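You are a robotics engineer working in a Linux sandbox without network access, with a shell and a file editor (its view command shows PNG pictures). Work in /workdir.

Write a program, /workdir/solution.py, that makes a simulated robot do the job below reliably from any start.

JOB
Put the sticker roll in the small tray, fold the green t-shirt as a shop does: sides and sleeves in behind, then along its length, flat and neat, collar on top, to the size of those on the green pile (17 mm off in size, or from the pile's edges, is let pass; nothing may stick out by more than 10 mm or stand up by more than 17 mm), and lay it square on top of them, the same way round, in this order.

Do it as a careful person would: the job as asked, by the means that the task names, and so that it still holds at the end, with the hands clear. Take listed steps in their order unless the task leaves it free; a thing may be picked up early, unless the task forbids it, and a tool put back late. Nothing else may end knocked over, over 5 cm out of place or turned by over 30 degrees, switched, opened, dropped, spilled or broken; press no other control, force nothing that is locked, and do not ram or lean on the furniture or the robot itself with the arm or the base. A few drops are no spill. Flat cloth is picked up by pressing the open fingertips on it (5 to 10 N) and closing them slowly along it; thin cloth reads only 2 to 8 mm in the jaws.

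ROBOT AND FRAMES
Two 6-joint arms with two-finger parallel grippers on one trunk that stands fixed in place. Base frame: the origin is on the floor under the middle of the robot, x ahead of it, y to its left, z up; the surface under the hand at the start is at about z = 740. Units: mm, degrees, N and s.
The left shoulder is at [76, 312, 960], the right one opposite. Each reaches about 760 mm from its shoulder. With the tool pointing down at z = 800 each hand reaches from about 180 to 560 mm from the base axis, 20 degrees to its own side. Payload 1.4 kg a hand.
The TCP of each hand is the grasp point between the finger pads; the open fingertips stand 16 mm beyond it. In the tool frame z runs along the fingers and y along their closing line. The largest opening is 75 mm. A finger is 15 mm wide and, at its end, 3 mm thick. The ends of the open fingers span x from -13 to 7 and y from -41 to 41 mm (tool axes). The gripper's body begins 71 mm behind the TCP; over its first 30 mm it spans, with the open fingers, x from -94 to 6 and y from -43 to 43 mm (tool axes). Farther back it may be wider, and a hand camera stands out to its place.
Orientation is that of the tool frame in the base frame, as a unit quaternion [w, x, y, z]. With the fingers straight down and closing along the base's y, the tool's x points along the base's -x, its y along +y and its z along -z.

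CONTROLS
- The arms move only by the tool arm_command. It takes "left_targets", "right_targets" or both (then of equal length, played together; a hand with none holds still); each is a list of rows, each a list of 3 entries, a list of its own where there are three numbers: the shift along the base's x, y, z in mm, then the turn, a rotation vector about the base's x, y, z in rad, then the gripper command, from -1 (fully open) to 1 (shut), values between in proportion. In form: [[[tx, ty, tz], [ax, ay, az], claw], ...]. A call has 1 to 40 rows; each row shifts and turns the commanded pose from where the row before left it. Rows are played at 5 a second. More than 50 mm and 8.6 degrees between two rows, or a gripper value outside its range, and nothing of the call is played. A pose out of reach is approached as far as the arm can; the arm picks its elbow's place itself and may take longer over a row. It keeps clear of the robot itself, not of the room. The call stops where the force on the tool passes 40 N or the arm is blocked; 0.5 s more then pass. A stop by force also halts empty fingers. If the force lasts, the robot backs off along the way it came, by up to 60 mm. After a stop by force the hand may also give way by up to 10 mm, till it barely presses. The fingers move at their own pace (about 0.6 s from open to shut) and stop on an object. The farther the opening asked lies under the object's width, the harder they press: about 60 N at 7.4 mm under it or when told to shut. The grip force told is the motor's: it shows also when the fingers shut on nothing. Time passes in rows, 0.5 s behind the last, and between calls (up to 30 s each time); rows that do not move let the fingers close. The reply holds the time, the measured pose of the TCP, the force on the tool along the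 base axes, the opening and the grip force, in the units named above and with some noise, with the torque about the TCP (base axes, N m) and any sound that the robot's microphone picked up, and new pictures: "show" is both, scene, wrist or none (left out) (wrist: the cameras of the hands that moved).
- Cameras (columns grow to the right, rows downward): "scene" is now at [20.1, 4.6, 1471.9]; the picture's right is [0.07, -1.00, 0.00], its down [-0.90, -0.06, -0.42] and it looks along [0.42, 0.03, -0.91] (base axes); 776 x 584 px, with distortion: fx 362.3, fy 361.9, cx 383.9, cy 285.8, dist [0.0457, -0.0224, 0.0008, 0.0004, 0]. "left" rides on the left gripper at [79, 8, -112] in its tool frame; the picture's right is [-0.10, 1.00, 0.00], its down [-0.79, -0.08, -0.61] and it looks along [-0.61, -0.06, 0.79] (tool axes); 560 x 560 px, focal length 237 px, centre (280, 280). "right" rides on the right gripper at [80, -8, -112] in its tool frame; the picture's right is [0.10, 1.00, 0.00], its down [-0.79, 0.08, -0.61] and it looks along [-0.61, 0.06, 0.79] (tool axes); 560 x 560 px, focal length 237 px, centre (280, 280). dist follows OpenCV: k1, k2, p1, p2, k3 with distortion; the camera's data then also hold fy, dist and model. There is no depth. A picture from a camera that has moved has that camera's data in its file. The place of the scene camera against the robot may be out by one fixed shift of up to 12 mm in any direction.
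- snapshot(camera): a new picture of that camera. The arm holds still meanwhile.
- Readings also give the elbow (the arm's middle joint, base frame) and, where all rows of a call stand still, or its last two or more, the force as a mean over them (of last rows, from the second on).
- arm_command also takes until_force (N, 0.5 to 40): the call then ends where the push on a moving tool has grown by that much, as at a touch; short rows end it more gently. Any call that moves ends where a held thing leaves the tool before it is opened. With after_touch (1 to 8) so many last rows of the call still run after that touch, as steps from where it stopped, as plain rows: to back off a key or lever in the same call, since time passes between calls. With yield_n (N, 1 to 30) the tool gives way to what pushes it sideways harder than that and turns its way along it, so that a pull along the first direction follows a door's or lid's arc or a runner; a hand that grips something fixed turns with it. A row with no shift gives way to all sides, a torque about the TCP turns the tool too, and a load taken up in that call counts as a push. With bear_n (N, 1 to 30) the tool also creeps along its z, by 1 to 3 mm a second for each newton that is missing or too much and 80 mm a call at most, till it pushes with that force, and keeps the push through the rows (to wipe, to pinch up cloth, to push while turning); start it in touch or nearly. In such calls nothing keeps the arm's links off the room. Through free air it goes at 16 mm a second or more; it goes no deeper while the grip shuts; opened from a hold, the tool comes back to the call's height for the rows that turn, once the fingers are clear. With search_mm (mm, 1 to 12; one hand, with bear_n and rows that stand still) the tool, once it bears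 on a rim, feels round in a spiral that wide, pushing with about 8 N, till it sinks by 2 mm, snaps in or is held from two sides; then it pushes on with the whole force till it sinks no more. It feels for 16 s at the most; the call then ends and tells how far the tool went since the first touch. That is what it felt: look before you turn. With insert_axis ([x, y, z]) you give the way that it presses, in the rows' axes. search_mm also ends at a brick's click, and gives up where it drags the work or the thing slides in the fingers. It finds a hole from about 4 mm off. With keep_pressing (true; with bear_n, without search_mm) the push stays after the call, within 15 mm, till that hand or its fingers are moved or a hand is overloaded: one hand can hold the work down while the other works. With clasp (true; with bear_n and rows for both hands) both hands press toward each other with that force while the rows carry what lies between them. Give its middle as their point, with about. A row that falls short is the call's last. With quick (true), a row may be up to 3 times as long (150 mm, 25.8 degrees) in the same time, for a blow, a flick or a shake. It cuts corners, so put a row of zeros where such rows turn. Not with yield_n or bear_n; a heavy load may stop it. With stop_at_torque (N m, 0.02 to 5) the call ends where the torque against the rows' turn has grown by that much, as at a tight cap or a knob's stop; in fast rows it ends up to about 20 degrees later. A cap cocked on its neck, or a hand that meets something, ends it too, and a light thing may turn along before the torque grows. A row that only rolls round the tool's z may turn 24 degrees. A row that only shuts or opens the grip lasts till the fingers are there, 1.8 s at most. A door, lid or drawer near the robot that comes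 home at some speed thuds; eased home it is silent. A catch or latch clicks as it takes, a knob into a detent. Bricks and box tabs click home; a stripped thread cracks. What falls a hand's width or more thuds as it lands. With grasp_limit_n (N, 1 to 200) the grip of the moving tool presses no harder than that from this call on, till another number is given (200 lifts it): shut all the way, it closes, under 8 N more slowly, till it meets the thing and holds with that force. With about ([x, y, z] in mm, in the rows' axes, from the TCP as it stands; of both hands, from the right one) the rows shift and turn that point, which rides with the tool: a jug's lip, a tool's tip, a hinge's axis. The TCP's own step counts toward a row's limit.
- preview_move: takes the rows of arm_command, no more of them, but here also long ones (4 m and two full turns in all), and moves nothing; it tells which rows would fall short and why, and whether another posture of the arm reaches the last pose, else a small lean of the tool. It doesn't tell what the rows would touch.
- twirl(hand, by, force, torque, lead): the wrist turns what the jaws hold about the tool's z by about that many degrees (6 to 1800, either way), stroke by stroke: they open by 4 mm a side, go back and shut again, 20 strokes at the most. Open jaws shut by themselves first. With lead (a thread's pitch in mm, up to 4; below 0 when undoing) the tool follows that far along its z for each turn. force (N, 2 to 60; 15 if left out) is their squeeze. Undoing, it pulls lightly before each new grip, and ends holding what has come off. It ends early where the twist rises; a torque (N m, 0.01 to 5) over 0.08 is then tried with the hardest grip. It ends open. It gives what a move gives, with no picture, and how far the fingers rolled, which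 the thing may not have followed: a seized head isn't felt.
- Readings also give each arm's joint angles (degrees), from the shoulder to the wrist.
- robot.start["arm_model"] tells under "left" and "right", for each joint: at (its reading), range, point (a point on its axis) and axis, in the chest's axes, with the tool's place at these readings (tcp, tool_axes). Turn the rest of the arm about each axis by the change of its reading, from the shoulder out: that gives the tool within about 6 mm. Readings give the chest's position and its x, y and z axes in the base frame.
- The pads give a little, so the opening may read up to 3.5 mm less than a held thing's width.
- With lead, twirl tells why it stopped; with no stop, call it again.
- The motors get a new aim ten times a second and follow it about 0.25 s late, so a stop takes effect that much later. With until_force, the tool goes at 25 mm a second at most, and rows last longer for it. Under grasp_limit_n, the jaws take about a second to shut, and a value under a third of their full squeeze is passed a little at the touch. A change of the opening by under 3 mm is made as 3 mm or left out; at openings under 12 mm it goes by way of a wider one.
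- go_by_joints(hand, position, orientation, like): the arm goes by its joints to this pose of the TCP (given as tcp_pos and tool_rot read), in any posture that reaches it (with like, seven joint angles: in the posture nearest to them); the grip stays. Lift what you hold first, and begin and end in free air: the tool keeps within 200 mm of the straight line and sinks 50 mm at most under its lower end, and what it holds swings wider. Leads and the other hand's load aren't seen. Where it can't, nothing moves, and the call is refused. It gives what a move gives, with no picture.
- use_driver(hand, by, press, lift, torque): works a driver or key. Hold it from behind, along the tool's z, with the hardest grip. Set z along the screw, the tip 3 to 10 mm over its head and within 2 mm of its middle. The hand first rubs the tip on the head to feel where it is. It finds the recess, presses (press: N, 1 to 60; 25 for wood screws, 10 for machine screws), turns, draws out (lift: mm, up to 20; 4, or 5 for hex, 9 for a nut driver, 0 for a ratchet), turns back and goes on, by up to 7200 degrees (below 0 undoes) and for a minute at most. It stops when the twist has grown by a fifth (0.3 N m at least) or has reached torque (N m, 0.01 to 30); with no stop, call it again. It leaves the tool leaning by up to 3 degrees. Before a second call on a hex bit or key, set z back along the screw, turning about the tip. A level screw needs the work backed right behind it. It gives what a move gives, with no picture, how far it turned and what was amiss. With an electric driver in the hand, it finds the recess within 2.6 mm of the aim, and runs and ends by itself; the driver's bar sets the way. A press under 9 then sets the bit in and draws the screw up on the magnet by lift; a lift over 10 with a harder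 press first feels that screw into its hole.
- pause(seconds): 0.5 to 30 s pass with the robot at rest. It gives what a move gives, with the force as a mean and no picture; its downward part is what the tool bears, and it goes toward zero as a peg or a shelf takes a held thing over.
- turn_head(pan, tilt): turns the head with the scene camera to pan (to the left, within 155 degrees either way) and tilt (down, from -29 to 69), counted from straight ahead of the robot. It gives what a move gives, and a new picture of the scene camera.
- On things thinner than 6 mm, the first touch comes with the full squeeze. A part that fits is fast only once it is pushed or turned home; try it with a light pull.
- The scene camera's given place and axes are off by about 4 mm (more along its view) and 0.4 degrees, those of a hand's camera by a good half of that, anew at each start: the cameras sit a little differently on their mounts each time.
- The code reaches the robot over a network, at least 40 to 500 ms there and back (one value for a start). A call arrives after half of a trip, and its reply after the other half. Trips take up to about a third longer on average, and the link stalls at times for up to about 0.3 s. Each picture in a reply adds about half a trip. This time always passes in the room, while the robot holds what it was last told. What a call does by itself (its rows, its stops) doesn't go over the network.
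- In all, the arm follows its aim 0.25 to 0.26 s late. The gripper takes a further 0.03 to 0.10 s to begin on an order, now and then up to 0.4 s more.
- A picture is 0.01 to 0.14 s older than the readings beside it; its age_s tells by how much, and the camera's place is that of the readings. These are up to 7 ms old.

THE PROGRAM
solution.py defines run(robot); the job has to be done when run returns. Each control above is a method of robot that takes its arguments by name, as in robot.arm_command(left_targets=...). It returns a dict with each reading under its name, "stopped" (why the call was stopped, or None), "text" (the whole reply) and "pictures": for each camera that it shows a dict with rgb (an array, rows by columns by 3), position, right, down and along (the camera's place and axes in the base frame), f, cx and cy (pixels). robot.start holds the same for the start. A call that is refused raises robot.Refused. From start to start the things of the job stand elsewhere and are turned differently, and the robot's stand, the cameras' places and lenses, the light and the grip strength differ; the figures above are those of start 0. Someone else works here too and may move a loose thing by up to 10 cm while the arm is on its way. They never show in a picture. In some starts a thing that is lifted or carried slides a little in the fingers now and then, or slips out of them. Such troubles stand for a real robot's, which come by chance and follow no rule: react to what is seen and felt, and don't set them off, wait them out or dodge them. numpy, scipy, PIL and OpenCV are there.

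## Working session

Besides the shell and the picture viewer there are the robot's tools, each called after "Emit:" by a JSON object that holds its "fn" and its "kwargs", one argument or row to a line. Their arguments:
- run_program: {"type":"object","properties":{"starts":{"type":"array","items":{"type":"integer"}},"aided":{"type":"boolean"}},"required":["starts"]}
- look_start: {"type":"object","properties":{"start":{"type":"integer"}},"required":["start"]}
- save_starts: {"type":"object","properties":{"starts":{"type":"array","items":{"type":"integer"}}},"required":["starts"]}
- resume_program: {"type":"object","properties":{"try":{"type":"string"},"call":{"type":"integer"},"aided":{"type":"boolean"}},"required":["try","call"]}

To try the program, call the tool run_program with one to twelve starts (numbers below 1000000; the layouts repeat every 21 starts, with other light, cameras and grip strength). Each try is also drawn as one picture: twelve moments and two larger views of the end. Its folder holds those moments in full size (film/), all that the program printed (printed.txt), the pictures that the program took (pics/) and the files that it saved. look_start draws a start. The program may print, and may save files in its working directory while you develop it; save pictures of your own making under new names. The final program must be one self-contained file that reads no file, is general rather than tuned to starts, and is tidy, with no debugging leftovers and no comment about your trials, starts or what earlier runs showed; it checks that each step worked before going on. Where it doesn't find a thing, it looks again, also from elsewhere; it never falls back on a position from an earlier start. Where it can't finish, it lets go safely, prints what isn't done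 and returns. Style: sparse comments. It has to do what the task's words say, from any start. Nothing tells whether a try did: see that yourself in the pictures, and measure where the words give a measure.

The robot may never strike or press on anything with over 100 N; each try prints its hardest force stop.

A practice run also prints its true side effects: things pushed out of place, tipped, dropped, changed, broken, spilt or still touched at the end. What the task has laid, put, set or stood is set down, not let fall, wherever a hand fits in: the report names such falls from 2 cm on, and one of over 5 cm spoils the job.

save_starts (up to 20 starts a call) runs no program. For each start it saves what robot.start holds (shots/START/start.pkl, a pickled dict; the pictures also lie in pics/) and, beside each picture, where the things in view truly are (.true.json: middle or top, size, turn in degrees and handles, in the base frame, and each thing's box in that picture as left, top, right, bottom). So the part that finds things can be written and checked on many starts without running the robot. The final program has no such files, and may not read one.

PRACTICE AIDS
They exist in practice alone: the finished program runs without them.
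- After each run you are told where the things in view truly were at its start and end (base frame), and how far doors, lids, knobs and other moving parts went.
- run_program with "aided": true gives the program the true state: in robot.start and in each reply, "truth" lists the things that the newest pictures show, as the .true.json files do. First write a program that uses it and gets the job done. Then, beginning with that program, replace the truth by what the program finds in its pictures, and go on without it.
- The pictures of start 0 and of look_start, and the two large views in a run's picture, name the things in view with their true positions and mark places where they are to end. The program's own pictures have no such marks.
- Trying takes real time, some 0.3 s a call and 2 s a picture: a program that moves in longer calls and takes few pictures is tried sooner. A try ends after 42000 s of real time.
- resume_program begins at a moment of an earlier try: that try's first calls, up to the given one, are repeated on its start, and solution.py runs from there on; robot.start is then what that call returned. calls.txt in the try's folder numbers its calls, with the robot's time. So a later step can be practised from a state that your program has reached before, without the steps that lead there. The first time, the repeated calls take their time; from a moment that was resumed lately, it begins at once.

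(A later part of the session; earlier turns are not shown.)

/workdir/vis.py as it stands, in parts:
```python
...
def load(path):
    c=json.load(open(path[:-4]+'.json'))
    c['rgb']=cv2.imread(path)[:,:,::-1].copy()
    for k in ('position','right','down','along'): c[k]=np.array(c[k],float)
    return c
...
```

```bash
cd /workdir && cat src/b_see.py && cat src/d_cloth.py && cat src/dbg.py && cat src/x1.py
```

```text
# ---------------------------------------------------------------- seeing

GRID = vec(120, -760)
GRID_SHAPE = (760, 1420)


def top_view(cam, z):
    """The picture as it falls on the level plane at z, 1 mm a pixel; rows are x, columns y."""
    P = np.empty(GRID_SHAPE + (3,), np.float32)
    P[..., 0] = GRID[0] + np.arange(GRID_SHAPE[0])[:, None]
    P[..., 1] = GRID[1] + np.arange(GRID_SHAPE[1])
    P[..., 2] = z
    uv = project(cam, P)
    return cv2.remap(np.ascontiguousarray(cam['rgb']), uv[..., 0], uv[..., 1], cv2.INTER_CUBIC)


def disc(r):
    return cv2.getStructuringElement(cv2.MORPH_ELLIPSE, (2 * r + 1, 2 * r + 1))


def grow(mask, r):
    op = cv2.dilate if r > 0 else cv2.erode
    return op(mask.astype(np.uint8), disc(abs(r))).astype(bool)


def opened(mask, r):
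    return grow(grow(mask, -r), r)


def filled(mask):
    out = np.zeros(mask.shape, np.uint8)
    cv2.drawContours(out, cv2.findContours(mask.astype(np.uint8), cv2.RETR_EXTERNAL, cv2.CHAIN_APPROX_NONE)[0], -1, 1, -1)
    return out.astype(bool)


def blobs(mask, least):
    n, labels, stats, _ = cv2.connectedComponentsWithStats(mask.astype(np.uint8), connectivity=4)
    order = sorted(range(1, n), key=lambda i: -stats[i, cv2.CC_STAT_AREA])
    return [labels == i for i in order if stats[i, cv2.CC_STAT_AREA] >= least]


def points(mask):
    return np.argwhere(mask) + GRID


def outline(mask):
    return points(mask & ~grow(mask, -1))


class Colours:
    def __init__(self, rgb, blur=0.7):
        r, g, b = cv2.split(cv2.GaussianBlur(rgb.astype(np.float32), (0, 0), blur))
        self.light = (r + g + b) / 3
        self.hue = (g - r) / (g + r + 20)
        self.green = (self.hue > 0.09) & (g > 1.04 * b)
        self.wood = (self.hue < -0.075) & (r > 1.25 * b) & (g < 0.84 * r)
        self.gold = (g - b) * ((g > 0.8 * r) & (r > 0.85 * g))
        self.blue = (b > 1.45 * r + 5) & (b > 1.15 * g)

    def cloth(self):
        """Green cloth, its edge taken half way between its colour and the table's."""
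        core = opened(self.green, 2)
        if core.sum() < 200:
            return core
        around = grow(core, 12) & self.wood
        outside = np.median(self.hue[around]) if around.any() else -0.15
        return grow(core, 3) & (self.hue > (np.median(self.hue[core]) + outside) / 2) & (core | grow(self.wood, 6))


class Layout:
    """The green things on the table, from a picture of the scene camera."""

    def __init__(self, cam, z=CLOTH):
        self.cam = cam
        self.z = z
        self.rgb = top_view(cam, z)
        self.colours = Colours(self.rgb, 1.0)
        green = filled(self.colours.cloth())
        near_wood = grow(opened(self.colours.wood, 3), 8)
        self.parts = []
        for core in blobs(opened(green, 8), 12000):
            part = green & grow(core, 14)
            if (near_wood & part & ~grow(part, -1)).sum() > 250:
                self.parts.append(part)

    def nearest(self, p):
        if not self.parts:
            raise Failed('no green cloth is in view')
        return min(self.parts, key=lambda m: np.linalg.norm(points(m)[::20].mean(0) - p[:2]))

    def emblem(self, part):
        """Middle of the yellow spot on the chest, if it shows."""
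        gold = self.colours.gold * grow(part, -10)
        smooth = cv2.GaussianBlur(gold, (0, 0), 7)
        if smooth.max() < 27:
            return None
        return points(grow(smooth > 0.9 * smooth.max(), 18) & (gold > 0.6 * smooth.max())).mean(0)


def distance_field(mask):
    m = mask.astype(np.uint8)
    d = cv2.distanceTransform(1 - m, cv2.DIST_L2, 5) - cv2.distanceTransform(m, cv2.DIST_L2, 5)
    return cv2.GaussianBlur(d - 0.5 * np.sign(d), (0, 0), 1.5)


def sample(field, P):
    return ndi.map_coordinates(field, (P[:, :2] - GRID).T, output=float, order=1, mode='nearest')


def cloth_edge(cam):
    """Pixels where green cloth borders on the table."""
    c = Colours(cam['rgb'])
    cloth = c.cloth()
    edge = cloth & ~grow(cloth, -1) & grow(opened(c.wood, 2), 4)
    edge[:3], edge[-3:], edge[:, :3], edge[:, -3:] = False, False, False, False
    v, u = np.nonzero(edge)
    gv, gu = np.gradient(cv2.GaussianBlur(cloth.astype(np.float32), (0, 0), 1.5))
    n = np.stack([gu[v, u], gv[v, u]], 1)
    return np.stack([u, v], 1) - 0.5 * n / (np.linalg.norm(n, axis=1, keepdims=True) + 1e-9)


def register(cam, pivot, field, z, guess, spread=(15.0, 4.0)):
    """Shift of pivot and turn about it that lay the hand camera's cloth edges on the known outline."""
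    uv = cloth_edge(cam)
    if len(uv) < 100:
        return None
    view = rays(cam, uv[::max(1, len(uv) // 900)])
    scale = np.repeat([spread[0], np.radians(spread[1])], 3)

    def ground(x):
        R = spin(x[3:])
        eye = pivot + x[:3] + R @ (cam['position'] - pivot)
        P = onto(eye, view @ R.T, z)
        return P, np.linalg.norm(P - eye, axis=1)

    x = np.array(guess, float)
    for gate in (28, 12, 5):
        P, far = ground(x)
        weight = 1 / np.maximum(1, (far / 220) ** 2)
        use = (np.abs(sample(field, P)) < gate * np.maximum(1, far / 300)) & (far < 480)
        if use.sum() < 80:
            return None
        x = least_squares(lambda x: np.r_[(sample(field, ground(x)[0]) * weight)[use], 2.5 * (x - guess) / scale], x,
                          x_scale=scale, loss='cauchy', f_scale=gate / 4, max_nfev=25).x
    P, far = ground(x)
    d = np.abs(sample(field, P))
    close = (d < 12) & (far < 480)
    good = np.mean((d * weight)[close] < 2.5) if close.sum() > 80 else 0
    dbg('  register', x[:3].round(1), np.degrees(x[3:]).round(1), 'n', close.sum(), 'good %.2f' % good)
    if good < 0.6 or np.linalg.norm(x[:3]) > 40 or np.linalg.norm(x[3:]) > 0.17:
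        return None
    return x


def fit_line(s, t):
    """t = a + b s, without heed to strays."""
    keep = np.ones(len(s), bool)
    for _ in range(4):
        b, a = np.polyfit(s[keep], t[keep], 1)
        err = np.abs(t - a - b * s)
        keep = err < max(1.5, 2.5 * np.median(err))
    return a, b


class Shirt:
    """Frame on the lying shirt: s runs from the hem to the collar, t across, away from the robot."""

    def __init__(self, layout, part, along=None):
        self.mask = part
        self.field = distance_field(part)
        self.z = layout.z
        edge = outline(part)
        self.spot = layout.emblem(part)
        if self.spot is None:
            raise Failed("the shirt's print does not show")
        middle = points(part)[::10].mean(0)
        angle = heading(self.spot - middle) if along is None else heading(along)
        # The hem and the sides of the lower body give the direction.
        lower = edge[(edge - middle) @ way(angle)[:2] < 20]
        tries = angle + np.arange(-25, 25, 0.5)
        angle = max(tries, key=lambda a: sum((np.bincount(((lower @ way(a + k)[:2] + 2000) / 3).astype(int)) ** 2).sum()
                                             for k in (0, 90)))
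        for _ in range(2):
            self.u = way(angle)
            self.v = way(angle + 90) * np.sign(way(angle + 90)[0])
            s, t = (edge - middle) @ self.u[:2], (edge - middle) @ self.v[:2]
            start, self.length = np.percentile(s, 2), s.max()
            body = (s > start + 15) & (s < start + 0.5 * (self.length - start))
            mid = (t[body].min() + t[body].max()) / 2
            lines = [fit_line(s[body & half], t[body & half]) for half in (t < mid, t > mid)]
            angle += np.degrees(np.mean([b for _, b in lines])) * np.cross(self.u, self.v)[2]
        hem = np.median(s[(s < start + 15) & (np.abs(t - mid) < 70)])
        centre = np.mean([a + b * hem for a, b in lines])
        self.origin = at(middle, 0) + self.u * hem + self.v * centre
        self.length -= hem
        self.s, self.t = s - hem, t - centre
        self.half = (lines[1][0] - lines[0][0] + (lines[1][1] - lines[0][1]) * (hem + 100)) / 2

    def point(self, s, t, z=CLOTH):
        return at(self.origin + self.u * s + self.v * t, z)

    def local(self, p):
        d = at(p, 0) - self.origin
        return d @ self.u, d @ self.v

    def edge_at(self, s, sign, reach=12):
        """t of the near (sign -1) or far (+1) edge at s."""
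        t = self.t[np.abs(self.s - s) < reach] * sign
        return sign * np.median(t[t > t.max() - 12])

    def top_at(self, t):
        return self.s[np.abs(self.t - t) < 3].max()


class Stack:
    """The uppermost folded shirt of a pile: middle, direction of the collar, width and length."""

    def __init__(self, cam, near, z):
        layout = Layout(cam, z)
        part = layout.nearest(near)
        self.whole = part
        light = layout.colours.light
        bright = part & (light > 0.76 * np.median(light[part & layout.colours.green]))
        self.mask = filled(blobs(opened(bright, 5), 5000)[0])
        self.spot = layout.emblem(self.mask)
        if self.spot is None:
            raise Failed('the print on the pile does not show')
        white = points(grow(self.mask, -8) & (layout.colours.hue < 0.06))
        white = white[np.abs(np.linalg.norm(white - self.spot, axis=1) - 67) < 43]
        if len(white) < 300:
            raise Failed('the lettering on the pile does not show')
        edge = outline(self.mask)
        angle = heading(self.spot - white.mean(0))
        angle = max(angle + np.arange(-25, 25, 0.5), key=lambda a: sum(
            (np.bincount(((edge @ way(a + k)[:2] + 2000) / 5).astype(int)) ** 2).sum() for k in (0, 90)))
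        middle = edge.mean(0)
        for _ in range(2):
            self.u, self.v = way(angle), way(angle + 90)
            s, t = (edge - middle) @ self.u[:2], (edge - middle) @ self.v[:2]
            body = (s > s.min() + 25) & (s < s.max() - 50)
            sides = [fit_line(s[body & half], t[body & half]) for half in (t < 0, t > 0)]
            foot = (s < s.min() + 25) & (np.abs(t) < 65)
            fold = fit_line(t[foot], s[foot])
            angle += np.degrees(sides[0][1] + sides[1][1] - fold[1]) / 3
        self.width = sides[1][0] - sides[0][0]
        self.length = s.max() - fold[0]
        self.middle = at(middle, z) + self.u * (s.max() + fold[0]) / 2 + self.v * (sides[0][0] + sides[1][0]) / 2



# ---------------------------------------------------------------- cloth

P = dict(open=50, force=10, rows=10, rel_roll=30, rel_z=8, rel_open=30, drag=25, end2=10, mid_open=60, mid_force=10, inset=22,
         lay_roll=30, lay_z=14, lay_open=35, lay_drag=10, collar=236, width=182, left_turn=0, high1=245)


def pinch(arms, poses, shirt, opening, force):
    """Presses the open fingertips on the cloth and gathers it. poses: place and orientation for each hand."""
    sides = list(poses)
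    arms.go({s: [(p + 70 * UP, R, opening)] for s, (p, R) in poses.items()})
    for height in (45, 22):
        arms.go({s: [(p + height * UP, R)] for s, (p, R) in poses.items()}, step=25, rest=1, show='wrist')
        for s in sides:
            arms.locate(s, shirt.field, shirt.z)
    arms.go({s: [(p + 14 * UP, R)] for s, (p, R) in poses.items()})
    arms.fingers(sides, [opening] * 6, bear_n=force, insert_axis=[0, 0, -1], show='wrist')
    dbg_pics(arms, TAG[0] + '_press', sides)
    pressed = {s: arms.pose(s)[0] for s in sides}
    arms.fingers(sides, [opening] + list(np.linspace(opening, 12, P['rows'])[1:]) + [0, 0], bear_n=force, insert_axis=[0, 0, -1], show='wrist')
    dbg_pics(arms, TAG[0] + '_pinch', sides)
    dbg('PINCH', TAG[0], [(s, (pressed[s] - poses[s][0]).round().tolist(), arms.width(s)) for s in sides])
    for s in sides:
        arms.error[s][2] += np.clip(TABLE + 1 - pressed[s][2], -15, 15)
    if min(arms.width(s) for s in sides) < 1.0:
        raise Failed('missed')
    return {s: at(pressed[s], TABLE) for s in sides}


def let_go(arms, opening, back=50):
    arms.fingers(SIDES, [opening] * 2, show='wrist')
    dbg_pics(arms, TAG[0] + '_open', SIDES)
    now = {s: arms.pose(s) for s in SIDES}
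    arms.carry([({s: tip + back * unit(UP - R[:, 2]) for s, (tip, R) in now.items()}, {s: now[s][1] for s in SIDES})], step=25, show='wrist')
    dbg_truth(arms, 'free')
    dbg_pics(arms, TAG[0] + '_free', SIDES)


def fold_side(arms, shirt, sign, t_hem, t_top, flap, goal=None):
    """Lifts the fold line till the side hangs free and lays it down with the side underneath."""
    places = {'left': shirt.point(30, t_hem), 'right': shirt.point(shirt.top_at(t_top) - 36, t_top)}
    u = unit(places['right'] - places['left'])
    out = np.cross(UP, u) * sign
    poses, lack = fit_hands(places, {'left': tool(heading(-u)), 'right': tool(heading(u))}, level=True, spare=16)
    dbg('fold', sign, places, lack)
    held = pinch(arms, poses, shirt, P['open'], P['force'])
    middle = (places['left'] + places['right']) / 2
    reach = np.linalg.norm(held['right'] - held['left']) / 2 + 2
    shift, turn = (goal[0] - middle, wrap(goal[1] - heading(u))) if goal else (np.zeros(3), 0)

    def station(inward, height, roll, moved=1.0):
        Q = spin(UP * np.radians(turn * moved))
        centre = at(middle + shift * moved - Q @ out * inward, TABLE + height)
        lean = spin(np.cross(UP, Q @ out) * np.radians(roll))
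        return ({'left': centre - Q @ u * reach, 'right': centre + Q @ u * reach}, {s: lean @ Q @ poses[s][1] for s in SIDES})

    roll = P['rel_roll']
    arms.carry([station(15, 40, 0, 0)], step=20)
    if goal:
        high, end = P['high1'], 0
        arms.carry([station(110, 140, 0, 0), station(high - 45, high - 20, 0, 0.3), station(high - 5, high, 0)], step=25, show='both')
        down = [station(flap + 15, flap + 10, roll / 3)]
    else:
        high, end = flap + 18, P['end2']
        arms.carry([station(35, 75, 0), station(80, 125, 0), station(120, high, 0), station(flap + 10, high, roll / 3)], step=25, show='both')
        down = []
    dbg_truth(arms, 'top')
    dbg_pics(arms, TAG[0] + '_top')
    arms.carry(down + [station(end + flap * 0.5 + 4, flap * 0.5 + 12, roll), station(end + 18, 18 + P['rel_z'], roll)], step=20)
    arms.carry([station(end, P['rel_z'], roll)], step=12, show='wrist')
    dbg_truth(arms, 'down')
    dbg_pics(arms, TAG[0] + '_down', SIDES)
    let_go(arms, P['rel_open'])


def fold_onto_pile(arms, strip, pile):
    s_fold = strip.length - P['collar']
    places = {'left': strip.point(s_fold, strip.edge_at(s_fold, 1) - P['inset']), 'right': strip.point(s_fold, strip.edge_at(s_fold, -1) + P['inset'])}
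    v = strip.v
    poses, lack = fit_hands(places, {'left': tool(heading(v) + P['left_turn']), 'right': tool(heading(-v), 10)}, level=True, spare=7)
    dbg('length fold', places, lack, [round(heading(poses[s][1][:, 0])) for s in SIDES])
    held = pinch(arms, poses, strip, P['mid_open'], P['mid_force'])
    middle = (held['left'] + held['right']) / 2
    reach = np.linalg.norm(places['left'] - places['right']) / 2 + 2
    turn = wrap(heading(pile.u) - heading(strip.u))
    tuft = P['mid_open'] / 2 - 3
    hang = P['collar'] - tuft
    top = pile.middle[2] + 4
    end = at(pile.middle + 3 * pile.v - pile.u * (114 + 6 - tuft), top)

    def station(centre, turned, roll=0.0):
        Q = spin(UP * np.radians(turn * turned))
        lean = spin(-Q @ v * np.radians(roll))
        return {'left': centre + Q @ v * reach, 'right': centre - Q @ v * reach}, {s: lean @ Q @ poses[s][1] for s in SIDES}

    high = at(middle, top + hang + 12)
    far = end + pile.u * (hang + P['lay_drag']) + UP * (hang + 12)
    arms.carry([station(middle + 45 * UP, 0)], step=15, show='both')
    dbg_pics(arms, TAG[0] + '_lift')
    arms.carry([station(middle + 140 * UP, 0), station(high, 0)], step=20, show='both')
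    dbg_truth(arms, 'hang')
    dbg_pics(arms, TAG[0] + '_hang')
    arms.carry([station(high + (far - high) * f, f) for f in (0.25, 0.5, 0.75, 1)], spare=4, step=22, turn=6, rest=2, show='both')
    dbg_truth(arms, 'over')
    dbg_pics(arms, TAG[0] + '_over')
    roll = P['lay_roll']
    low = end + UP * P['lay_z']
    arms.carry([station(far + (low - far) * f, 1, roll * r) for f, r in ((0.25, 0.5), (0.5, 1))], spare=4, step=18, show='both')
    dbg_truth(arms, 'half')
    dbg_pics(arms, TAG[0] + '_half')
    arms.carry([station(far + (low - far) * f, 1, roll) for f in (0.7, 0.92)], step=18)
    arms.carry([station(low, 1, roll)], step=12, show='both')
    dbg_truth(arms, 'down')
    dbg_pics(arms, TAG[0] + '_down')
    let_go(arms, P['lay_open'])

import time as _time, pickle as _pickle
_T0 = _time.time()
_LOG = open('log.txt', 'w')


def dbg(*a):
    print(*a, file=_LOG, flush=True)


def dbg_state(arms, rows, options):
    r = arms.now
    arms.calls = getattr(arms, 'calls', 0) + 1
    dbg(' t%.1f w%.0f n%d' % (r['time_s'], _time.time() - _T0, len(next(iter(rows.values())))), *['%s %s F%s w%.1f' % (s[0].upper(), arms.pose(s)[0].round().astype(int).tolist(), np.round(r.get(s + '_mean force', r[s + '_contact_force'])).astype(int).tolist(), r[s + '_gripper_width']) for s in rows], r['stopped'] or '', [l[:150] for l in r['text'].split('\n') if 'short' in l or 'sound' in l or 'heard' in l] or '')


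def dbg_truth(arms, tag):
    for t in arms.now.get('truth', []):
        if t['name'] == 'green t-shirt':
            dbg('TRUTH', tag, 'top', t['top_z'], 'c', t['centre'], 'own', np.array(t['own_corners']).astype(int).tolist(), 'neck', t['neck'], 'corners', np.array(t['corners'])[:, :2].astype(int).tolist())


def dbg_pic(name, cam):
    if 'rgb' in cam:
        cv2.imwrite(name + '.png', cam['rgb'][:, :, ::-1])
        import json
        json.dump({k: np.asarray(v).tolist() for k, v in cam.items() if k != 'rgb'}, open(name + '.json', 'w'))


def dbg_pics(arms, name, cams=('left', 'right', 'scene')):
    for c in cams:
        dbg_pic(name + '_' + c, arms.now['pictures'].get(c) or arms.picture(c))

_LAYOUTS = [[449, 51], [427, -12], [405, 5], [415, 85], [439, 47], [435, 8], [444, 15], [416, 119], [455, 59], [422, -74], [417, 49], [438, -67], [437, 29], [421, 31], [487, -137], [447, 44], [419, 39], [438, 66], [412, 42], [427, 90]]


def dbg_layout(robot):
    for t in robot.start.get('truth', []):
        if t['name'] == 'green t-shirt':
            return int(np.argmin(np.linalg.norm(np.array(_LAYOUTS) - t['centre'][:2], axis=1)))
    return -1



def dbg_strip(arms, sh, tag):
    I = lambda a: np.round(a).astype(int).tolist()
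    extra = ''
    for t in arms.robot.snapshot(camera='scene').get('truth', arms.now.get('truth', [])):
        if t['name'] == 'green t-shirt':
            extra = 'own %s neck %s top %s' % ([I(sh.local(c)) for c in t['own_corners']], I(sh.local(t['neck'])), t['top_z'])
    dbg('STRIP', tag, 'at', I(sh.point(225, 0)[:2]), round(heading(sh.u)), [I([sh.edge_at(s, -1), sh.edge_at(s, 1)]) for s in (30, 120, 210, 300, 380)], 'spot', I(sh.local(sh.spot)), 'len', round(sh.length), extra)


def dbg_end(arms):
    I = lambda a: np.round(a).astype(int).tolist()
    T = arms.robot.snapshot(camera='scene').get('truth', arms.now.get('truth', []))
    piles = [t for t in T if t['name'].startswith('folded')]
    if not piles:
        return dbg('END no truth')
    p = max(piles, key=lambda t: t['centre'][2])
    h = wrap(p['yaw'] + 90)
    loc = lambda c: I([(at(c, 0) - at(p['centre'], 0)) @ way(h), (at(c, 0) - at(p['centre'], 0)) @ way(h + 90)])
    for t in T:
        if t['name'] == 'green t-shirt':
            dbg('END top', t['top_z'], 'corners', [loc(c) for c in t['corners']], 'own', [loc(c) for c in t['own_corners']], 'neck', loc(t['neck']), 'centre', loc(t['centre']), 'size', t.get('size'))
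            dbg('RAW', t)


TAG = ['']


def run(robot):
    k = dbg_layout(robot)
    i = [0, 1, 2, 3, 4, 5, 6, 7, 8, 10, 12, 13].index(k)
    P.update(left_turn=(0, 0, 80, 135)[i % 4], mid_open=(50, 65)[i // 4 % 2], inset=(20, 28, 20)[i // 4], lay_roll=(30, 50, 30)[i % 3])
    P.update(end2=(10, 22)[i % 2], open=(50, 50, 42)[i % 3], high1=(245, 165)[i // 2 % 2])
    dbg(k, P)
    arms = Arms(robot)
    try:
        arms.park()
        arms.now = robot.turn_head(pan=0, tilt=60)
        cam = arms.now['pictures']['scene']
        dbg_pic('map0', cam)
        layout = Layout(cam)
        shirt = Shirt(layout, layout.parts[0])
        pile = Stack(cam, points(layout.parts[1]).mean(0), 778)
        dbg('pile', pile.middle, heading(pile.u), pile.width, pile.length)
        half = P['width'] / 2 + 2
        flap = shirt.t.max() - half - P['open'] / 2
        dbg('shirt', shirt.local(shirt.spot), shirt.half, shirt.length, shirt.t.max())
        TAG[0] = 'a'
        y = shirt.point(225, 0)[1]
        centre = vec(412, min(max(y, 50), y + 70), CLOTH)
        fold_side(arms, shirt, -1, -half, -half, flap, (centre - 14 * way(-80) - way(10) * (half - P['open'] / 2 + 4), -80))
        cam = arms.overview()
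        dbg_pic('map1', cam)
        layout = Layout(cam)
        one = Shirt(layout, layout.nearest(centre), way(-80))
        dbg_strip(arms, one, 'one')
        TAG[0] = 'b'
        fold_side(arms, one, 1, one.edge_at(40, -1) + 2 * half, one.edge_at(370, -1) + 2 * half, flap)
        cam = arms.overview()
        dbg_pic('map2', cam)
        layout = Layout(cam, CLOTH + 5)
        strip = Shirt(layout, layout.nearest(centre), one.u)
        dbg_strip(arms, strip, 'strip')
        TAG[0] = 'c'
        fold_onto_pile(arms, strip, pile)
        dbg_pic('map3', arms.overview())
        dbg_end(arms)
    except Failed as e:
        print('failed', TAG, e)
```

View /workdir/start0/pics/000_scene.png

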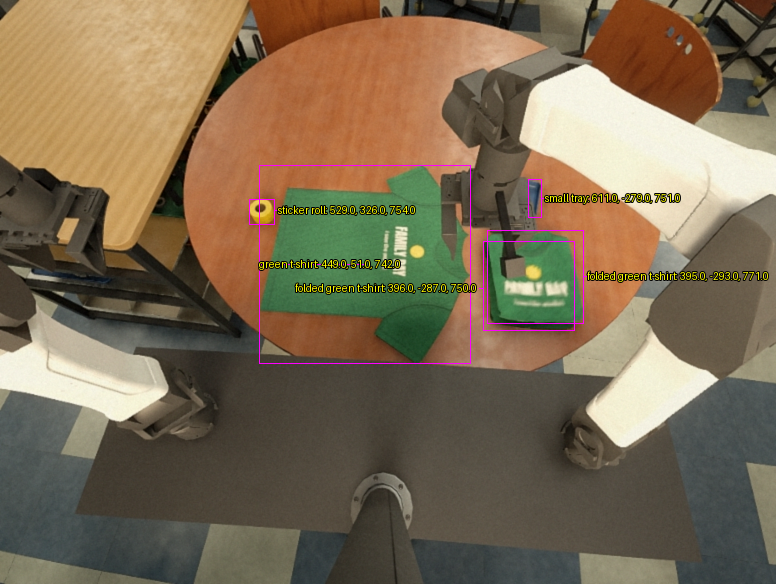

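```bash
cd /workdir && cat t8.py | head -60; cat t12.py | head -60; python3 -c "
import pickle,numpy as np
L=pickle.load(open('layouts.pkl','rb'))
print(type(L), len(L))
k=list(L)[0] if isinstance(L,dict) else 0
print(L[k])
"; cat sm.sh; cat om.py; cat mont.py; ls runs | tail -30
```

```text
import pickle,numpy as np,sys
exec(open('src/a_geo.py').read())
S=pickle.load(open('prev_s.pkl','rb'))
def keypts(side,tip,R):
    x,z=R[:,0],R[:,2]
    W=tip-44*x-182.3*z; w=W-SHOULDER[side]; r=math.hypot(w[0],w[1]); e=vec(w[0]/r,w[1]/r,0)
    pitch=math.atan2(z@e,-z[2]); f=e*math.sin(pitch)-UP*math.cos(pitch); o=e*math.cos(pitch)+UP*math.sin(pitch)
    K=W-74*f; r,h=r-74*math.sin(pitch)-20,w[2]+74*math.cos(pitch)
    span=math.hypot(r,h); bend=math.acos(min(1,(span**2-264.**2-252.2**2)/(2*264*252.2)))
    sh=math.atan2(r,h)-math.atan2(252.2*math.sin(bend),264+252.2*math.cos(bend))
    E=SHOULDER[side]+e*(20+264*math.sin(sh))+UP*264*math.cos(sh)
    d=unit(E-K)
    return dict(tip=tip-10*z,fing=tip-50*z-8*x,cam=tip+79*x-128*z,body=tip-44*x-102*z,bodyb=tip-80*x-102*z,mot=tip-44*x-140*z,W=W,M=W+60*o,K=K,KM=K+50*o,F1=K+60*d,F2=K+120*d,F3=K+180*d,E=E)
names=list(keypts('left',vec(400,0,800),tool(180)))
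def dist(g,i):
    b=[np.array(list(keypts(s,*g[s][i]).values())) for s in SIDES]
    return np.linalg.norm(b[0][:,None]-b[1],axis=2)
if __name__=='__main__':
    ok=np.array([dist(g,i) for k,g,s,j,w,sh in S if k=='arms' and s is None for i in (39,34,29)])
    print('      '+' '.join('%5s'%n for n in names))
    m=ok.min(0); m=np.minimum(m,m.T)
    for n,r in zip(names,m): print('%5s'%n,' '.join('%5.0f'%v for v in r))
    for k,g,s,i,w,sh in S:
        if k=='arms' and s and 'other' in w and i>2:
            d=dist(g,i); q=d-m; a,b=np.unravel_index(q.argmin(),q.shape); a2,b2=np.unravel_index(d.argmin(),d.shape)
            print(names[a],names[b],round(d[a,b]),round(q[a,b]),'|',names[a2],names[b2],round(d.min()))
import pickle,numpy as np
src=open('t10.py').read()
exec(src[:src.index('def balls')])
from t8 import S,keypts,vec
def balls(F,cam=True):
    W,x,y,z,f,o,n,d,K=F
    B=[(W+42*x+165*z,20),(W+30*x+122*z,32),(W+22*x+82*z,40),(W-22*x+82*z,42),(W+38*z,38),(W,40),(W+61*o+5*f,41),(W+55*o-40*f,38),(K,55),(K+70*d,42),(K+140*d,42),(W+123*x+54*z,20)]
    if not cam: B=B[:-1]
    return np.stack([b for b,_ in B],2),np.array([r for _,r in B],float)
def gap(F,cam):
    B,r=balls(F,cam); return (np.linalg.norm(B[:,0,:,None]-B[:,1,None],axis=3)-r[:,None]-r).min((1,2))
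Ff,Fh=frames(free),frames(hit)
for cam in (False,True): print('free gap',np.percentile(gap(Ff,cam),[0,1,5,25,50]).round(),'hit gap',np.percentile(gap(Fh,cam),[5,25,50,75,95,99,100]).round())
g=gap(Fh,True); B,r=balls(Fh); D=np.linalg.norm(B[:,0,:,None]-B[:,1,None],axis=3)-r[:,None]-r
print([(round(g[i]),tuple(map(int,np.unravel_index(D[i].argmin(),D[i].shape)))) for i in np.argsort(-g)[:14]])
H=[];info=[]
for k,g,s,i,w,sh in S:
    if k=='deck' and w and 'body' in w and i>2:
        P=np.array(list(keypts(s,*g[s][i]).values())); H.append([P,P]); info.append(s)
H=np.array(H); B,r=balls(frames(H)); c=B[:,0]
G=np.hypot(np.maximum(c[...,0]-140,0),np.maximum(np.maximum(c[...,2]-900,880-c[...,2]),0))-r
print('deck',np.percentile(G.min(1),[5,25,50,75,95,100]).round())
for i in np.argsort(-G.min(1))[:10]: print(info[i],round(G[i].min()),G[i].argmin(),'tip',c[i,0].round(),'W',c[i,5].round(),'cam',c[i,-1].round())
Fr=[]
for k,g,s,i,w,sh in S:
    if k=='deck' and w and 'body' in w and i>2:
        for j in range(max(1,i-4),i): P=np.array(list(keypts(s,*g[s][j]).values())); Fr.append([P,P])
cf=balls(frames(np.array(Fr)))[0][:,0]
def dg(c,q):
    rr=r+np.r_[q[3],q[3],q[4],q[4],q[5],q[5],0,0,0,0,0,q[6]]
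    return np.hypot(np.maximum(c[...,0]-q[0],0),np.maximum(np.maximum(c[...,2]-q[1],q[2]-c[...,2]),0))-rr
best=None
for q0 in ([170,900,880,0,0,0,0],[175,910,800,0,0,0,-10],[190,920,880,-10,-10,0,-10]):
    q=least_squares(lambda q:np.r_[np.minimum(dg(cf,q).min(1),0)*.5,np.maximum(dg(c,q).min(1)+2,0),q[3:]*.3],q0,loss='soft_l1',f_scale=8).x
    print('deck',q.round(),np.percentile(dg(cf,q).min(1),[0,1,5,25]).round(),np.percentile(dg(c,q).min(1),[5,50,75,95,100]).round(),np.bincount(dg(c,q).argmin(1)))
G=dg(c,q)
for i in np.argsort(-G.min(1))[:6]: print(info[i],round(G[i].min()),G[i].argmin(),'tip',c[i,0].round(),'W',c[i,5].round(),'cam',c[i,-1].round())
<class 'dict'> 20
{'pile': array([ 395., -293.,    0.]), 'h': 2.0, 'shirt': [449.0, 51.0, 742.0], 'hs': -90.0660089333687, 'roll': [529.0, 326.0, 754.0], 'tray': [611.0, -279.0, 751.0], 'tyaw': 167.0}
#!/bin/bash
# sm.sh NNN pattern
for d in $(ls -d runs/$1_start* | sort -V); do echo "== ${d##*start}"; grep -E "$2" $d/log.txt | sed -E 's/np.float64//g; s/, /,/g; s/\.0\b//g' | cut -c1-${3:-230}; done
import sys,glob,os
from vis import *
from mont import mont
# om.py out cols w z x0 x1 y0 y1 files: top views
z,x0,x1,y0,y1=map(float,sys.argv[4:9])
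fs=[f for f in sys.argv[9:] if os.path.exists(f)]
mont([ortho(load(f),z,(x0,x1),(y0,y1),1.0,False) for f in fs],sys.argv[1],int(sys.argv[2]),int(sys.argv[3]),[f.split('start')[-1][:-4] for f in fs])
import sys,cv2,numpy as np
def mont(files,out,cols=4,w=500,labels=None):
    ims=[]
    for i,f in enumerate(files):
        im=cv2.imread(f) if isinstance(f,str) else f
        h=int(im.shape[0]*w/im.shape[1])
        im=cv2.resize(im,(w,h),interpolation=cv2.INTER_AREA if w<im.shape[1] else cv2.INTER_CUBIC)
        lab=labels[i] if labels else (f[-28:] if isinstance(f,str) else str(i))
        cv2.putText(im,lab,(4,16),0,0.5,(0,0,0),3);cv2.putText(im,lab,(4,16),0,0.5,(255,255,255),1)
        ims.append(im)
    H=max(i.shape[0] for i in ims)
    rows=(len(ims)+cols-1)//cols
    o=np.zeros((rows*H,cols*w,3),np.uint8)
    for i,im in enumerate(ims):
        o[i//cols*H:i//cols*H+im.shape[0],i%cols*w:i%cols*w+w]=im
    cv2.imwrite(out,o)
if __name__=='__main__':
    mont(sys.argv[4:],sys.argv[1],int(sys.argv[2]),int(sys.argv[3]))
007_start10
007_start11
007_start2
007_start3
007_start4
007_start5
007_start6
007_start7
007_start8
007_start9
008_start0
009_start0
009_start1
009_start10
009_start12
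009_start13
009_start2
009_start3
009_start4
009_start5
009_start6
009_start7
009_start8
010_start0
010_start1
010_start2
011_start1
012_start0
012_start1
012_start2
```

```bash
cd /workdir && grep -h -E "short" runs/009_start*/log.txt | sed -E 's/.*\[(.*short.*)/\1/' | cut -c1-200 | sort | uniq -c | sort -rn | head -12; head -c 1500 runs/009_start4/calls.txt; echo; tail -5 runs/009_start4/printed.txt; python3 -c "
import pickle,numpy as np
L=pickle.load(open('layouts.pkl','rb'))
for k in sorted(L):
    l=L[k]; print(k,'shirt',l['shirt'][:2],round(l['hs']),'pile',l['pile'][:2].round().tolist(),l['h'],'roll',l['roll'][:2],'tray',l['tray'][:2],l['tyaw'])
"; cat vis.py; cat src/x2.py | head -50
```

```text
      2 'right hand out of reach, approached as far as the arm can: row 6 (row 6: joint 4 at its end (1 is at the shoulder); short by 10.0 mm and 1.0 degrees)']
      2 'right hand out of reach, approached as far as the arm can: row 4 (row 4: the arm would meet the other arm; short by 12.0 mm and 0.0 degrees)']
      2 'left hand out of reach, approached as far as the arm can: row 2 (row 2: the arm would meet the other arm; short by 21.0 mm and 6.0 degrees)', 'right hand out of reach, approached as far as the arm ca
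      2 'left hand out of reach, approached as far as the arm can: row 2 (row 2: joint 4 at its end (1 is at the shoulder); short by 18.0 mm and 1.0 degrees)']
      2 'left hand out of reach, approached as far as the arm can: row 2 (row 2: joint 4 at its end (1 is at the shoulder); short by 11.0 mm and 1.0 degrees)']
      1 'right hand out of reach, approached as far as the arm can: row 9 (row 9: the arm would meet the other arm; short by 4.0 mm and 0.0 degrees)']
      1 'right hand out of reach, approached as far as the arm can: row 8 (row 8: joint 4 at its end (1 is at the shoulder); short by 15.0 mm and 1.0 degrees)']
      1 'right hand out of reach, approached as far as the arm can: row 6 (row 6: the arm would meet the other arm; short by 4.0 mm and 0.0 degrees)']
      1 'right hand out of reach, approached as far as the arm can: row 6 (row 6: joint 4 at its end (1 is at the shoulder); short by 4.0 mm and 1.0 degrees)']
      1 'right hand out of reach, approached as far as the arm can: row 5 (row 5: joint 4 at its end (1 is at the shoulder); short by 9.0 mm and 1.0 degrees)']
      1 'right hand out of reach, approached as far as the arm can: row 5 (row 5: joint 4 at its end (1 is at the shoulder); short by 7.0 mm and 1.0 degrees)']
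      1 'right hand out of reach, approached as far as the arm can: row 5 (row 5: joint 4 at its end (1 is at the shoulder); short by 17.0 mm and 2.0 degrees)']
1 2.6 s arm_command
2 3.8 s turn_head
3 7.9 s arm_command
4 9.1 s arm_command
5 10.5 s arm_command
6 11.6 s arm_command
7 13.4 s arm_command
8 21.5 s arm_command
9 22.9 s arm_command
10 26.5 s arm_command
11 30.7 s arm_command
12 32.1 s arm_command
13 33.5 s arm_command
14 34.9 s arm_command
15 36.0 s arm_command
16 39.7 s arm_command
17 39.8 s snapshot
18 40.3 s snapshot
19 43.5 s arm_command
20 44.8 s arm_command
21 46.1 s arm_command
22 47.2 s arm_command
23 49.1 s arm_command
24 58.3 s arm_command
25 59.8 s arm_command
26 62.9 s arm_command
27 64.7 s arm_command
28 67.6 s arm_command
29 69.0 s arm_command
30 70.4 s arm_command
31 71.8 s arm_command
32 74.8 s arm_command
33 74.9 s snapshot
34 75.4 s snapshot
35 79.9 s arm_command
36 80.9 s arm_command
37 82.8 s arm_command
38 84.0 s arm_command
39 85.8 s arm_command
40 93.9 s arm_command
41 95.4 s arm_command
42 98.1 s arm_command
43 99.1 s arm_command
44 100.3 s arm_command
45 101.8 s arm_command
46 102.6 s arm_command
47 103.9 s arm_command
48 105.1 s arm_command
49 109.4 s arm_command
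50 109.5 s snapshot
51 109.6 s snapshot

0 shirt [449.0, 51.0] -90 pile [395.0, -293.0] 2.0 roll [529.0, 326.0] tray [611.0, -279.0] 167.0
1 shirt [427.0, -12.0] -86 pile [424.0, -375.0] 7.0 roll [339.0, 261.0] tray [627.0, -376.0] -180.0
import numpy as np, cv2, json, sys
def load(path):
    c=json.load(open(path[:-4]+'.json'))
    c['rgb']=cv2.imread(path)[:,:,::-1].copy()
    for k in ('position','right','down','along'): c[k]=np.array(c[k],float)
    return c
def project(c,P):
    d=np.asarray(P,float)-c['position']
    z=d@c['along']; x=d@c['right']/z; y=d@c['down']/z
    if c.get('dist') is not None:
        k1,k2,p1,p2,k3=c['dist']; r=x*x+y*y; s=1+r*(k1+r*(k2+r*k3))
        x,y=x*s+2*p1*x*y+p2*(r+2*x*x),y*s+p1*(r+2*y*y)+2*p2*x*y
    return np.stack([c['f']*x+c['cx'],c.get('fy',c['f'])*y+c['cy']],-1)
def ortho(c,z=743,x=(150,800),y=(-560,480),s=1.0,grid=True):
    xs=np.arange(x[1],x[0],-1/s); ys=np.arange(y[1],y[0],-1/s)
    X,Y=np.meshgrid(xs,ys,indexing='ij')
    uv=project(c,np.stack([X,Y,np.full_like(X,z)],-1)).astype(np.float32)
    im=cv2.remap(c['rgb'],uv[...,0],uv[...,1],cv2.INTER_CUBIC)[:,:,::-1].copy()
    if grid:
        for gx in range(-1000,1000,50):
            for gy in range(-1000,1000,50):
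                p=(int((y[1]-gy)*s),int((x[1]-gx)*s))
                cv2.drawMarker(im,p,(255,255,255) if gx%100==0 and gy%100==0 else (0,0,0),cv2.MARKER_CROSS,5,1)
        for gx in range(-1000,1000,100): cv2.putText(im,str(gx),(2,int((x[1]-gx)*s)),0,0.4,(0,255,255),1)
        for gy in range(-1000,1000,100): cv2.putText(im,str(gy),(int((y[1]-gy)*s),im.shape[0]-3),0,0.4,(0,255,255),1)
    return im


def rows_to(state, goals):
    tip0, R0 = state
    rows = []
    for tip, R in goals:
        rows.append([(tip - TIP * R[:, 2] - tip0 + TIP * R0[:, 2]).tolist(), turn_between(R, R0).tolist(), 0.6])
        tip0, R0 = tip, R
    return rows


def run(robot):
    arms = Arms(robot)
    rng = np.random.default_rng(dbg_layout(robot))
    start = {s: arms.read(s) for s in SIDES}
    out = []

    def sample_R(s, tip):
        for _ in range(200):
            az = heading(SHOULDER[s] - tip)
            R = spin(way(az + 90 + rng.normal() * 55) * np.radians(abs(rng.normal()) * 32)) @ tool(az + rng.uniform(-112, 112))
            if min(joint_room(s, tip, R)) > 4:
                return R
        return None

    if dbg_layout(robot) != 1:
        cmd = dict(start)
        robot.turn_head(pan=0, tilt=60)
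        anchor = None
        for n in range(150):
            rows = {}
            paths = {}
            for s in SIDES:
                sg = 1 if s == 'left' else -1
                for _ in range(1000):
                    tip0, R0 = cmd[s]
                    if n % 5 == 0:
                        tip = vec(rng.uniform(310, 580), rng.uniform(150, 350) * sg, rng.uniform(830, 1000))
                        R = sample_R(s, tip)
                        if R is None:
                            continue
                    else:
                        k = rng.choice([3, 8, 25])
                        tip, R = tip0 + rng.normal(size=3) * k, spin(rng.normal(size=3) * k * 0.004) @ R0
                    d, w = tip - tip0, turn_between(R, R0)
                    if tip[2] > 825 and tip[1] * sg > 140 and all(shortfalls({s: (tip0 + d * f, spin(w * f) @ R0)}, 790, 3).max() == 0 for f in (0.2, 0.4, 0.6, 0.8, 1)):
                        break
                paths[s] = (tip0, R0, d, w)
            m = int(max(max(np.linalg.norm(d) / 30, np.degrees(np.linalg.norm(w)) / 7) for _, _, d, w in paths.values())) + 1
            goals = {s: [(t + d * (i + 1) / m, spin(w * (i + 1) / m) @ R) for i in range(m)] for s, (t, R, d, w) in paths.items()}Traceback (most recent call last):
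  File "<string>", line 5, in <module>
    l=L[k]; print(k,'shirt',l['shirt'][:2],round(l['hs']),'pile',l['pile'][:2].round().tolist(),l['h'],'roll',l['roll'][:2],'tray',l['tray'][:2],l['tyaw'])
                                                                                                                                   ~~~~~~~~~^^^^
TypeError: 'NoneType' object is not subscriptable
```

```bash
cd /workdir && python3 -c "
import pickle,numpy as np
L=pickle.load(open('layouts.pkl','rb'))
for k in sorted(L):
    l=L[k]; I=lambda a: None if a is None else [int(v) for v in a[:2]]
    print(k,'shirt',I(l['shirt']),round(l['hs']),'pile',I(l['pile']),l['h'],'roll',I(l['roll']),'tray',I(l['tray']),l['tyaw'])
"; ls shots | tr '\n' ' '; ls runs/009_start4 | tr '\n' ' '; cat runs/009_start4/log.txt | cut -c1-210 | sed -n '1,200p' | tail -42
```

```text
0 shirt [449, 51] -90 pile [395, -293] 2.0 roll [529, 326] tray [611, -279] 167.0
1 shirt [427, -12] -86 pile [424, -375] 7.0 roll [339, 261] tray [627, -376] -180.0
2 shirt [405, 5] -79 pile [423, -343] 5.0 roll [323, 312] tray None None
3 shirt [415, 85] -83 pile [406, -259] 4.0 roll [402, 421] tray [621, -303] 170.0
4 shirt [439, 47] -91 pile [386, -316] 13.0 roll [425, 365] tray [601, -327] 173.0
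5 shirt [435, 8] -82 pile [443, -347] 5.0 roll [315, 269] tray [649, -321] -179.0
6 shirt [444, 15] -84 pile [451, -349] 6.0 roll [437, 368] tray None None
7 shirt [416, 119] -82 pile [423, -240] 20.0 roll [441, 458] tray [636, -193] -175.0
8 shirt [455, 59] -86 pile [450, -291] -1.0 roll [394, 363] tray [657, -303] -180.0
9 shirt [422, -74] -82 pile [437, -443] 9.0 roll [525, 240] tray [646, -423] -176.0
10 shirt [417, 49] -81 pile [428, -297] 6.0 roll [374, 333] tray [632, -282] -170.0
11 shirt [438, -67] -86 pile [423, -410] -5.0 roll [457, 261] tray None None
12 shirt [437, 29] -83 pile [448, -333] 5.0 roll [368, 304] tray None None
13 shirt [421, 31] -83 pile [437, -323] 4.0 roll [349, 299] tray [639, -322] -177.0
14 shirt [487, -137] -92 pile [446, -491] -6.0 roll [501, 201] tray None None
15 shirt [447, 44] -91 pile [394, -313] -6.0 roll [477, 339] tray None None
16 shirt [419, 39] -81 pile [430, -314] 15.0 roll [454, 321] tray [642, -269] -175.0
17 shirt [438, 66] -92 pile [383, -299] -19.0 roll [498, 348] tray [597, -317] 174.0
18 shirt [412, 42] -81 pile [433, -318] 11.0 roll [405, 351] tray None None
19 shirt [427, 90] -81 pile [462, -289] 8.0 roll [358, 361] tray None None
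0 1 10 11 12 13 14 15 16 17 18 19 2 3 4 5 6 7 8 9 a_down_left.json a_down_left.png a_down_right.json a_down_right.png a_free_left.json a_free_left.png a_free_right.json a_free_right.png a_open_left.json a_open_left.png a_open_right.json a_open_right.png a_pinch_left.json a_pinch_left.png a_pinch_right.json a_pinch_right.png a_press_left.json a_press_left.png a_press_right.json a_press_right.png a_top_left.json a_top_left.png a_top_right.json a_top_right.png a_top_scene.json a_top_scene.png b_down_left.json b_down_left.png b_down_right.json b_down_right.png b_free_left.json b_free_left.png b_free_right.json b_free_right.png b_open_left.json b_open_left.png b_open_right.json b_open_right.png b_pinch_left.json b_pinch_left.png b_pinch_right.json b_pinch_right.png b_press_left.json b_press_left.png b_press_right.json b_press_right.png b_top_left.json b_top_left.png b_top_right.json b_top_right.png b_top_scene.json b_top_scene.png c_down_left.json c_down_left.png c_down_right.json c_down_right.png c_down_scene.json c_down_scene.png c_free_left.json c_free_left.png c_free_right.json c_free_right.png c_half_left.json c_half_left.png c_half_right.json c_half_right.png c_half_scene.json c_half_scene.png c_hang_left.json c_hang_left.png c_hang_right.json c_hang_right.png c_hang_scene.json c_hang_scene.png c_lift_left.json c_lift_left.png c_lift_right.json c_lift_right.png c_lift_scene.json c_lift_scene.png c_open_left.json c_open_left.png c_open_right.json c_open_right.png c_over_left.json c_over_left.png c_over_right.json c_over_right.png c_over_scene.json c_over_scene.png c_pinch_left.json c_pinch_left.png c_pinch_right.json c_pinch_right.png c_press_left.json c_press_left.png c_press_right.json c_press_right.png calls.txt film film.png log.txt map0.json map0.png map1.json map1.png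 map2.json map2.png map3.json map3.png pics printed.txt solution.py TRUTH top top 943.0 c [358.0, 37.0, 825.0] own [[328, 263, 865], [328, 262, 742], [479, -43, 741], [401, -74, 806]] neck [380.0, -162.0, 842.0] corners [[375, -179], [480, -42], [340, 265], [284, 253]]
 t64.7 w756 n10 L [383, 246, 838] F[-4, 0, 1] w3.9 R [433, -107, 844] F[-5, -1, 0] w3.9  ['right hand out of reach, approached as far as the arm can: row 5 (row 5: joint 4 at its end (1 is at the shoulder); sho
 t67.6 w805 n11 L [464, 260, 749] F[-7, 0, 1] w3.9 R [526, -94, 745] F[2, 0, -1] w3.9  
TRUTH down top 772.0 c [419.0, 48.0, 748.0] own [[424, 277, 742], [329, 262, 741], [479, -41, 741], [446, -72, 745]] neck [454.0, -145.0, 742.0] corners [[361, -151], [510, -146], [462, 283], [279, 253]]
 t69.0 w828 n2 L [463, 261, 749] F[-3, 0, 1] w30.0 R [526, -94, 747] F[-2, -1, 0] w30.0  
 t70.4 w849 n3 L [470, 263, 789] F[2, -2, -1] w30.0 R [523, -98, 787] F[-2, 0, 0] w30.0  
TRUTH free top 766.0 c [420.0, 48.0, 747.0] own [[424, 278, 742], [329, 262, 741], [479, -41, 741], [446, -72, 745]] neck [453.0, -146.0, 742.0] corners [[361, -151], [542, -113], [475, 287], [278, 253]]
 t71.8 w852 n2 L [419, 268, 866] F[6, 0, 0] w30.0 R [486, -123, 868] F[2, 1, 0] w30.0  
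 t74.8 w854 n12 L [231, 516, 926] F[-1, 0, -1] w30.0 R [226, -517, 926] F[0, 1, 0] w30.0  
STRIP strip at [421, 51] -80 [[-100, 101], [-99, 99], [-97, 97], [-97, 98], [-94, 107]] spot [323, 5] len 434 own [[2, 42], [2, -55], [326, 41], [351, 3]] neck [425, -2] top 766.0
length fold {'left': array([484.83361844,  89.9041287 , 743.        ]), 'right': array([348.02303048,  66.15997633, 743.        ])} 0.2666579753623708 [38, -170]
 t79.9 w860 n19 L [464, 131, 823] F[3, -2, 0] w64.7 R [333, 17, 821] F[1, 2, 0] w64.7 stopped in row 19 (left hand): the arm was blocked (arm near the other arm); the commanded pose is now the measured one ['le
 t80.9 w862 n4 L [473, 114, 816] F[-6, 4, 0] w64.7 R [339, 35, 810] F[-1, -3, 0] w64.7  ['left hand out of reach, approached as far as the arm can: row 2 (row 2: the arm would meet the other arm; short by 11.0 
  register [10.5  5.7 -6.8] [ 0.8  1.1 -2.6] n 1006 good 0.86
  register [5.6 3.5 2.4] [ 3.5  1.3 -3.8] n 1047 good 0.94
 t82.8 w867 n5 L [483, 92, 766] F[-3, 2, 1] w64.7 R [348, 64, 766] F[-2, -3, 0] w64.7  
  register [  6.9 -45.2 -33.4] [-0.4  7.8 -1.4] n 850 good 0.84
  register [-2.1 -0.1  7.5] [ 3.1  3.2 -3.8] n 917 good 0.77
 t84.0 w876 n1 L [492, 88, 761] F[0, 2, 1] w64.7 R [347, 63, 757] F[-1, -1, 2] w65.1  
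 t85.8 w912 n6 L [494, 88, 739] F[0, 0, 2] w64.7 R [353, 73, 751] F[-2, -2, 6] w64.7  
 t93.9 w1127 n12 L [497, 90, 735] F[-3, 1, 12] w5.1 R [365, 87, 750] F[-2, -4, 12] w6.2  
PINCH c [('left', [9.0, -2.0, -4.0], 5.1), ('right', [5.0, 7.0, 8.0], 6.2)]
 t95.4 w1172 n4 L [481, 93, 744] F[-2, 0, -3] w5.1 R [343, 62, 746] F[-1, 0, 1] w6.2  
  lack 0.1141214955474652 {'left': array([ 493.96744753,   92.758661  , 1000.5       ]), 'right': array([ 353.21577454,   68.33051388, 1000.5       ])}
 t98.1 w1227 n14 L [494, 91, 907] F[4, -3, -1] w5.1 R [349, 63, 904] F[0, 1, -1] w6.2  ['right hand out of reach, approached as far as the arm can: row 9 (row 9: the arm would meet the other arm; short by 4.0 m
TRUTH hang top 933.0 c [418.0, 67.0, 831.0] own [[500, 112, 742], [332, 102, 741], [425, 88, 759], [436, 63, 766]] neck [431.0, -9.0, 742.0] corners [[338, -15], [522, -1], [519, 136], [303, 108]]
  lack 0.06628939937625944 {'left': array([ 503.81694785,   28.84149187, 1000.5       ]), 'right': array([ 384.10366559,  -49.11040274, 1000.5       ])}
 t99.1 w1246 n28 L [494, 89, 914] F[0, 0, -3] w5.1 R [351, 60, 908] F[0, 2, 1] w6.2  ['right hand out of reach, approached as far as the arm can: row 1 (row 1: the arm would meet the other arm; short by 17.0 mm
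TRUTH over top 940.0 c [420.0, 67.0, 836.0] own [[507, 107, 744], [330, 92, 742], [427, 90, 763], [436, 66, 772]] neck [433.0, -5.0, 742.0] corners [[342, -12], [525, -3], [519, 144], [306, 105]]
 t100.3 w1267 n30 L [493, 73, 922] F[2, 0, -2] w5.1 R [357, 29, 915] F[3, 4, 2] w6.2  ['left hand out of reach, approached as far as the arm can: row 2 (row 2: the arm would meet the other arm; short by 9.0 mm 
TRUTH half top 947.0 c [422.0, 48.0, 843.0] own [[511, 90, 751], [332, 39, 746], [430, 65, 769], [436, 50, 780]] neck [437.0, 0.0, 742.0] corners [[338, -3], [532, -4], [517, 126], [309, 61]]
  lack 0.13844273269570806 {'left': array([ 295.03655385, -256.4406554 ,  812.36      ]), 'right': array([ 326.54932113, -395.7773459 ,  812.36      ])}
 t101.8 w1290 n28 L [483, 36, 919] F[4, -2, -1] w5.1 R [356, -23, 906] F[0, 2, 2] w6.2  ['left hand out of reach, approached as far as the arm can: row 3 (row 3: the arm would meet the other arm; short by 8.0 m
  lack 0.20891230863352916 {'left': array([ 278.14320982, -260.26130033,  796.        ]), 'right': array([ 309.65597711, -399.59799083,  796.        ])}
 t102.6 w1307 n34 L [479, 30, 917] F[3, -1, -1] w5.1 R [355, -34, 905] F[0, 4, 2] w6.2  ['left hand out of reach, approached as far as the arm can: row 1 (row 1: the arm would meet the other arm; short by 4.0 m
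TRUTH down top 941.0 c [413.0, 3.0, 836.0] own [[492, 53, 745], [322, 5, 742], [420, 26, 764], [423, 13, 776]] neck [429.0, -1.0, 742.0] corners [[329, -46], [518, -36], [497, 91], [306, 11]]
 t103.9 w1327 n2 L [485, 23, 920] F[5, -3, 0] w35.1 R [351, -27, 904] F[-1, 4, 0] w35.1  
 t105.1 w1343 n2 L [472, 36, 966] F[-2, 1, -2] w35.1 R [344, -40, 948] F[1, 1, 0] w35.5  
TRUTH free top 840.0 c [425.0, -2.0, 770.0] own [[499, 71, 742], [317, 10, 743], [412, 41, 741], [423, 17, 745]] neck [429.0, -4.0, 742.0] corners [[380, -88], [517, -25], [509, 93], [295, 15]]
 t109.4 w1348 n18 L [226, 513, 938] F[-2, -4, -1] w35.1 R [232, -520, 935] F[-2, 3, -1] w35.5  
END top 840.0 corners [[45, 224], [193, 254], [212, 371], [-14, 342]] own [[197, 352], [6, 333], [106, 342], [111, 316]] neck [112, 294] centre [109, 297] size None
RAW {'name': 'green t-shirt', 'centre': [425.0, -2.0, 770.0], 'corners': [[380.0, -88.0, 774.0], [517.0, -25.0, 748.0], [509.0, 93.0, 749.0], [295.0, 14.0, 754.0]], 'top_z': 840.0, 'own_corners': [[499.0, 71.0,
```

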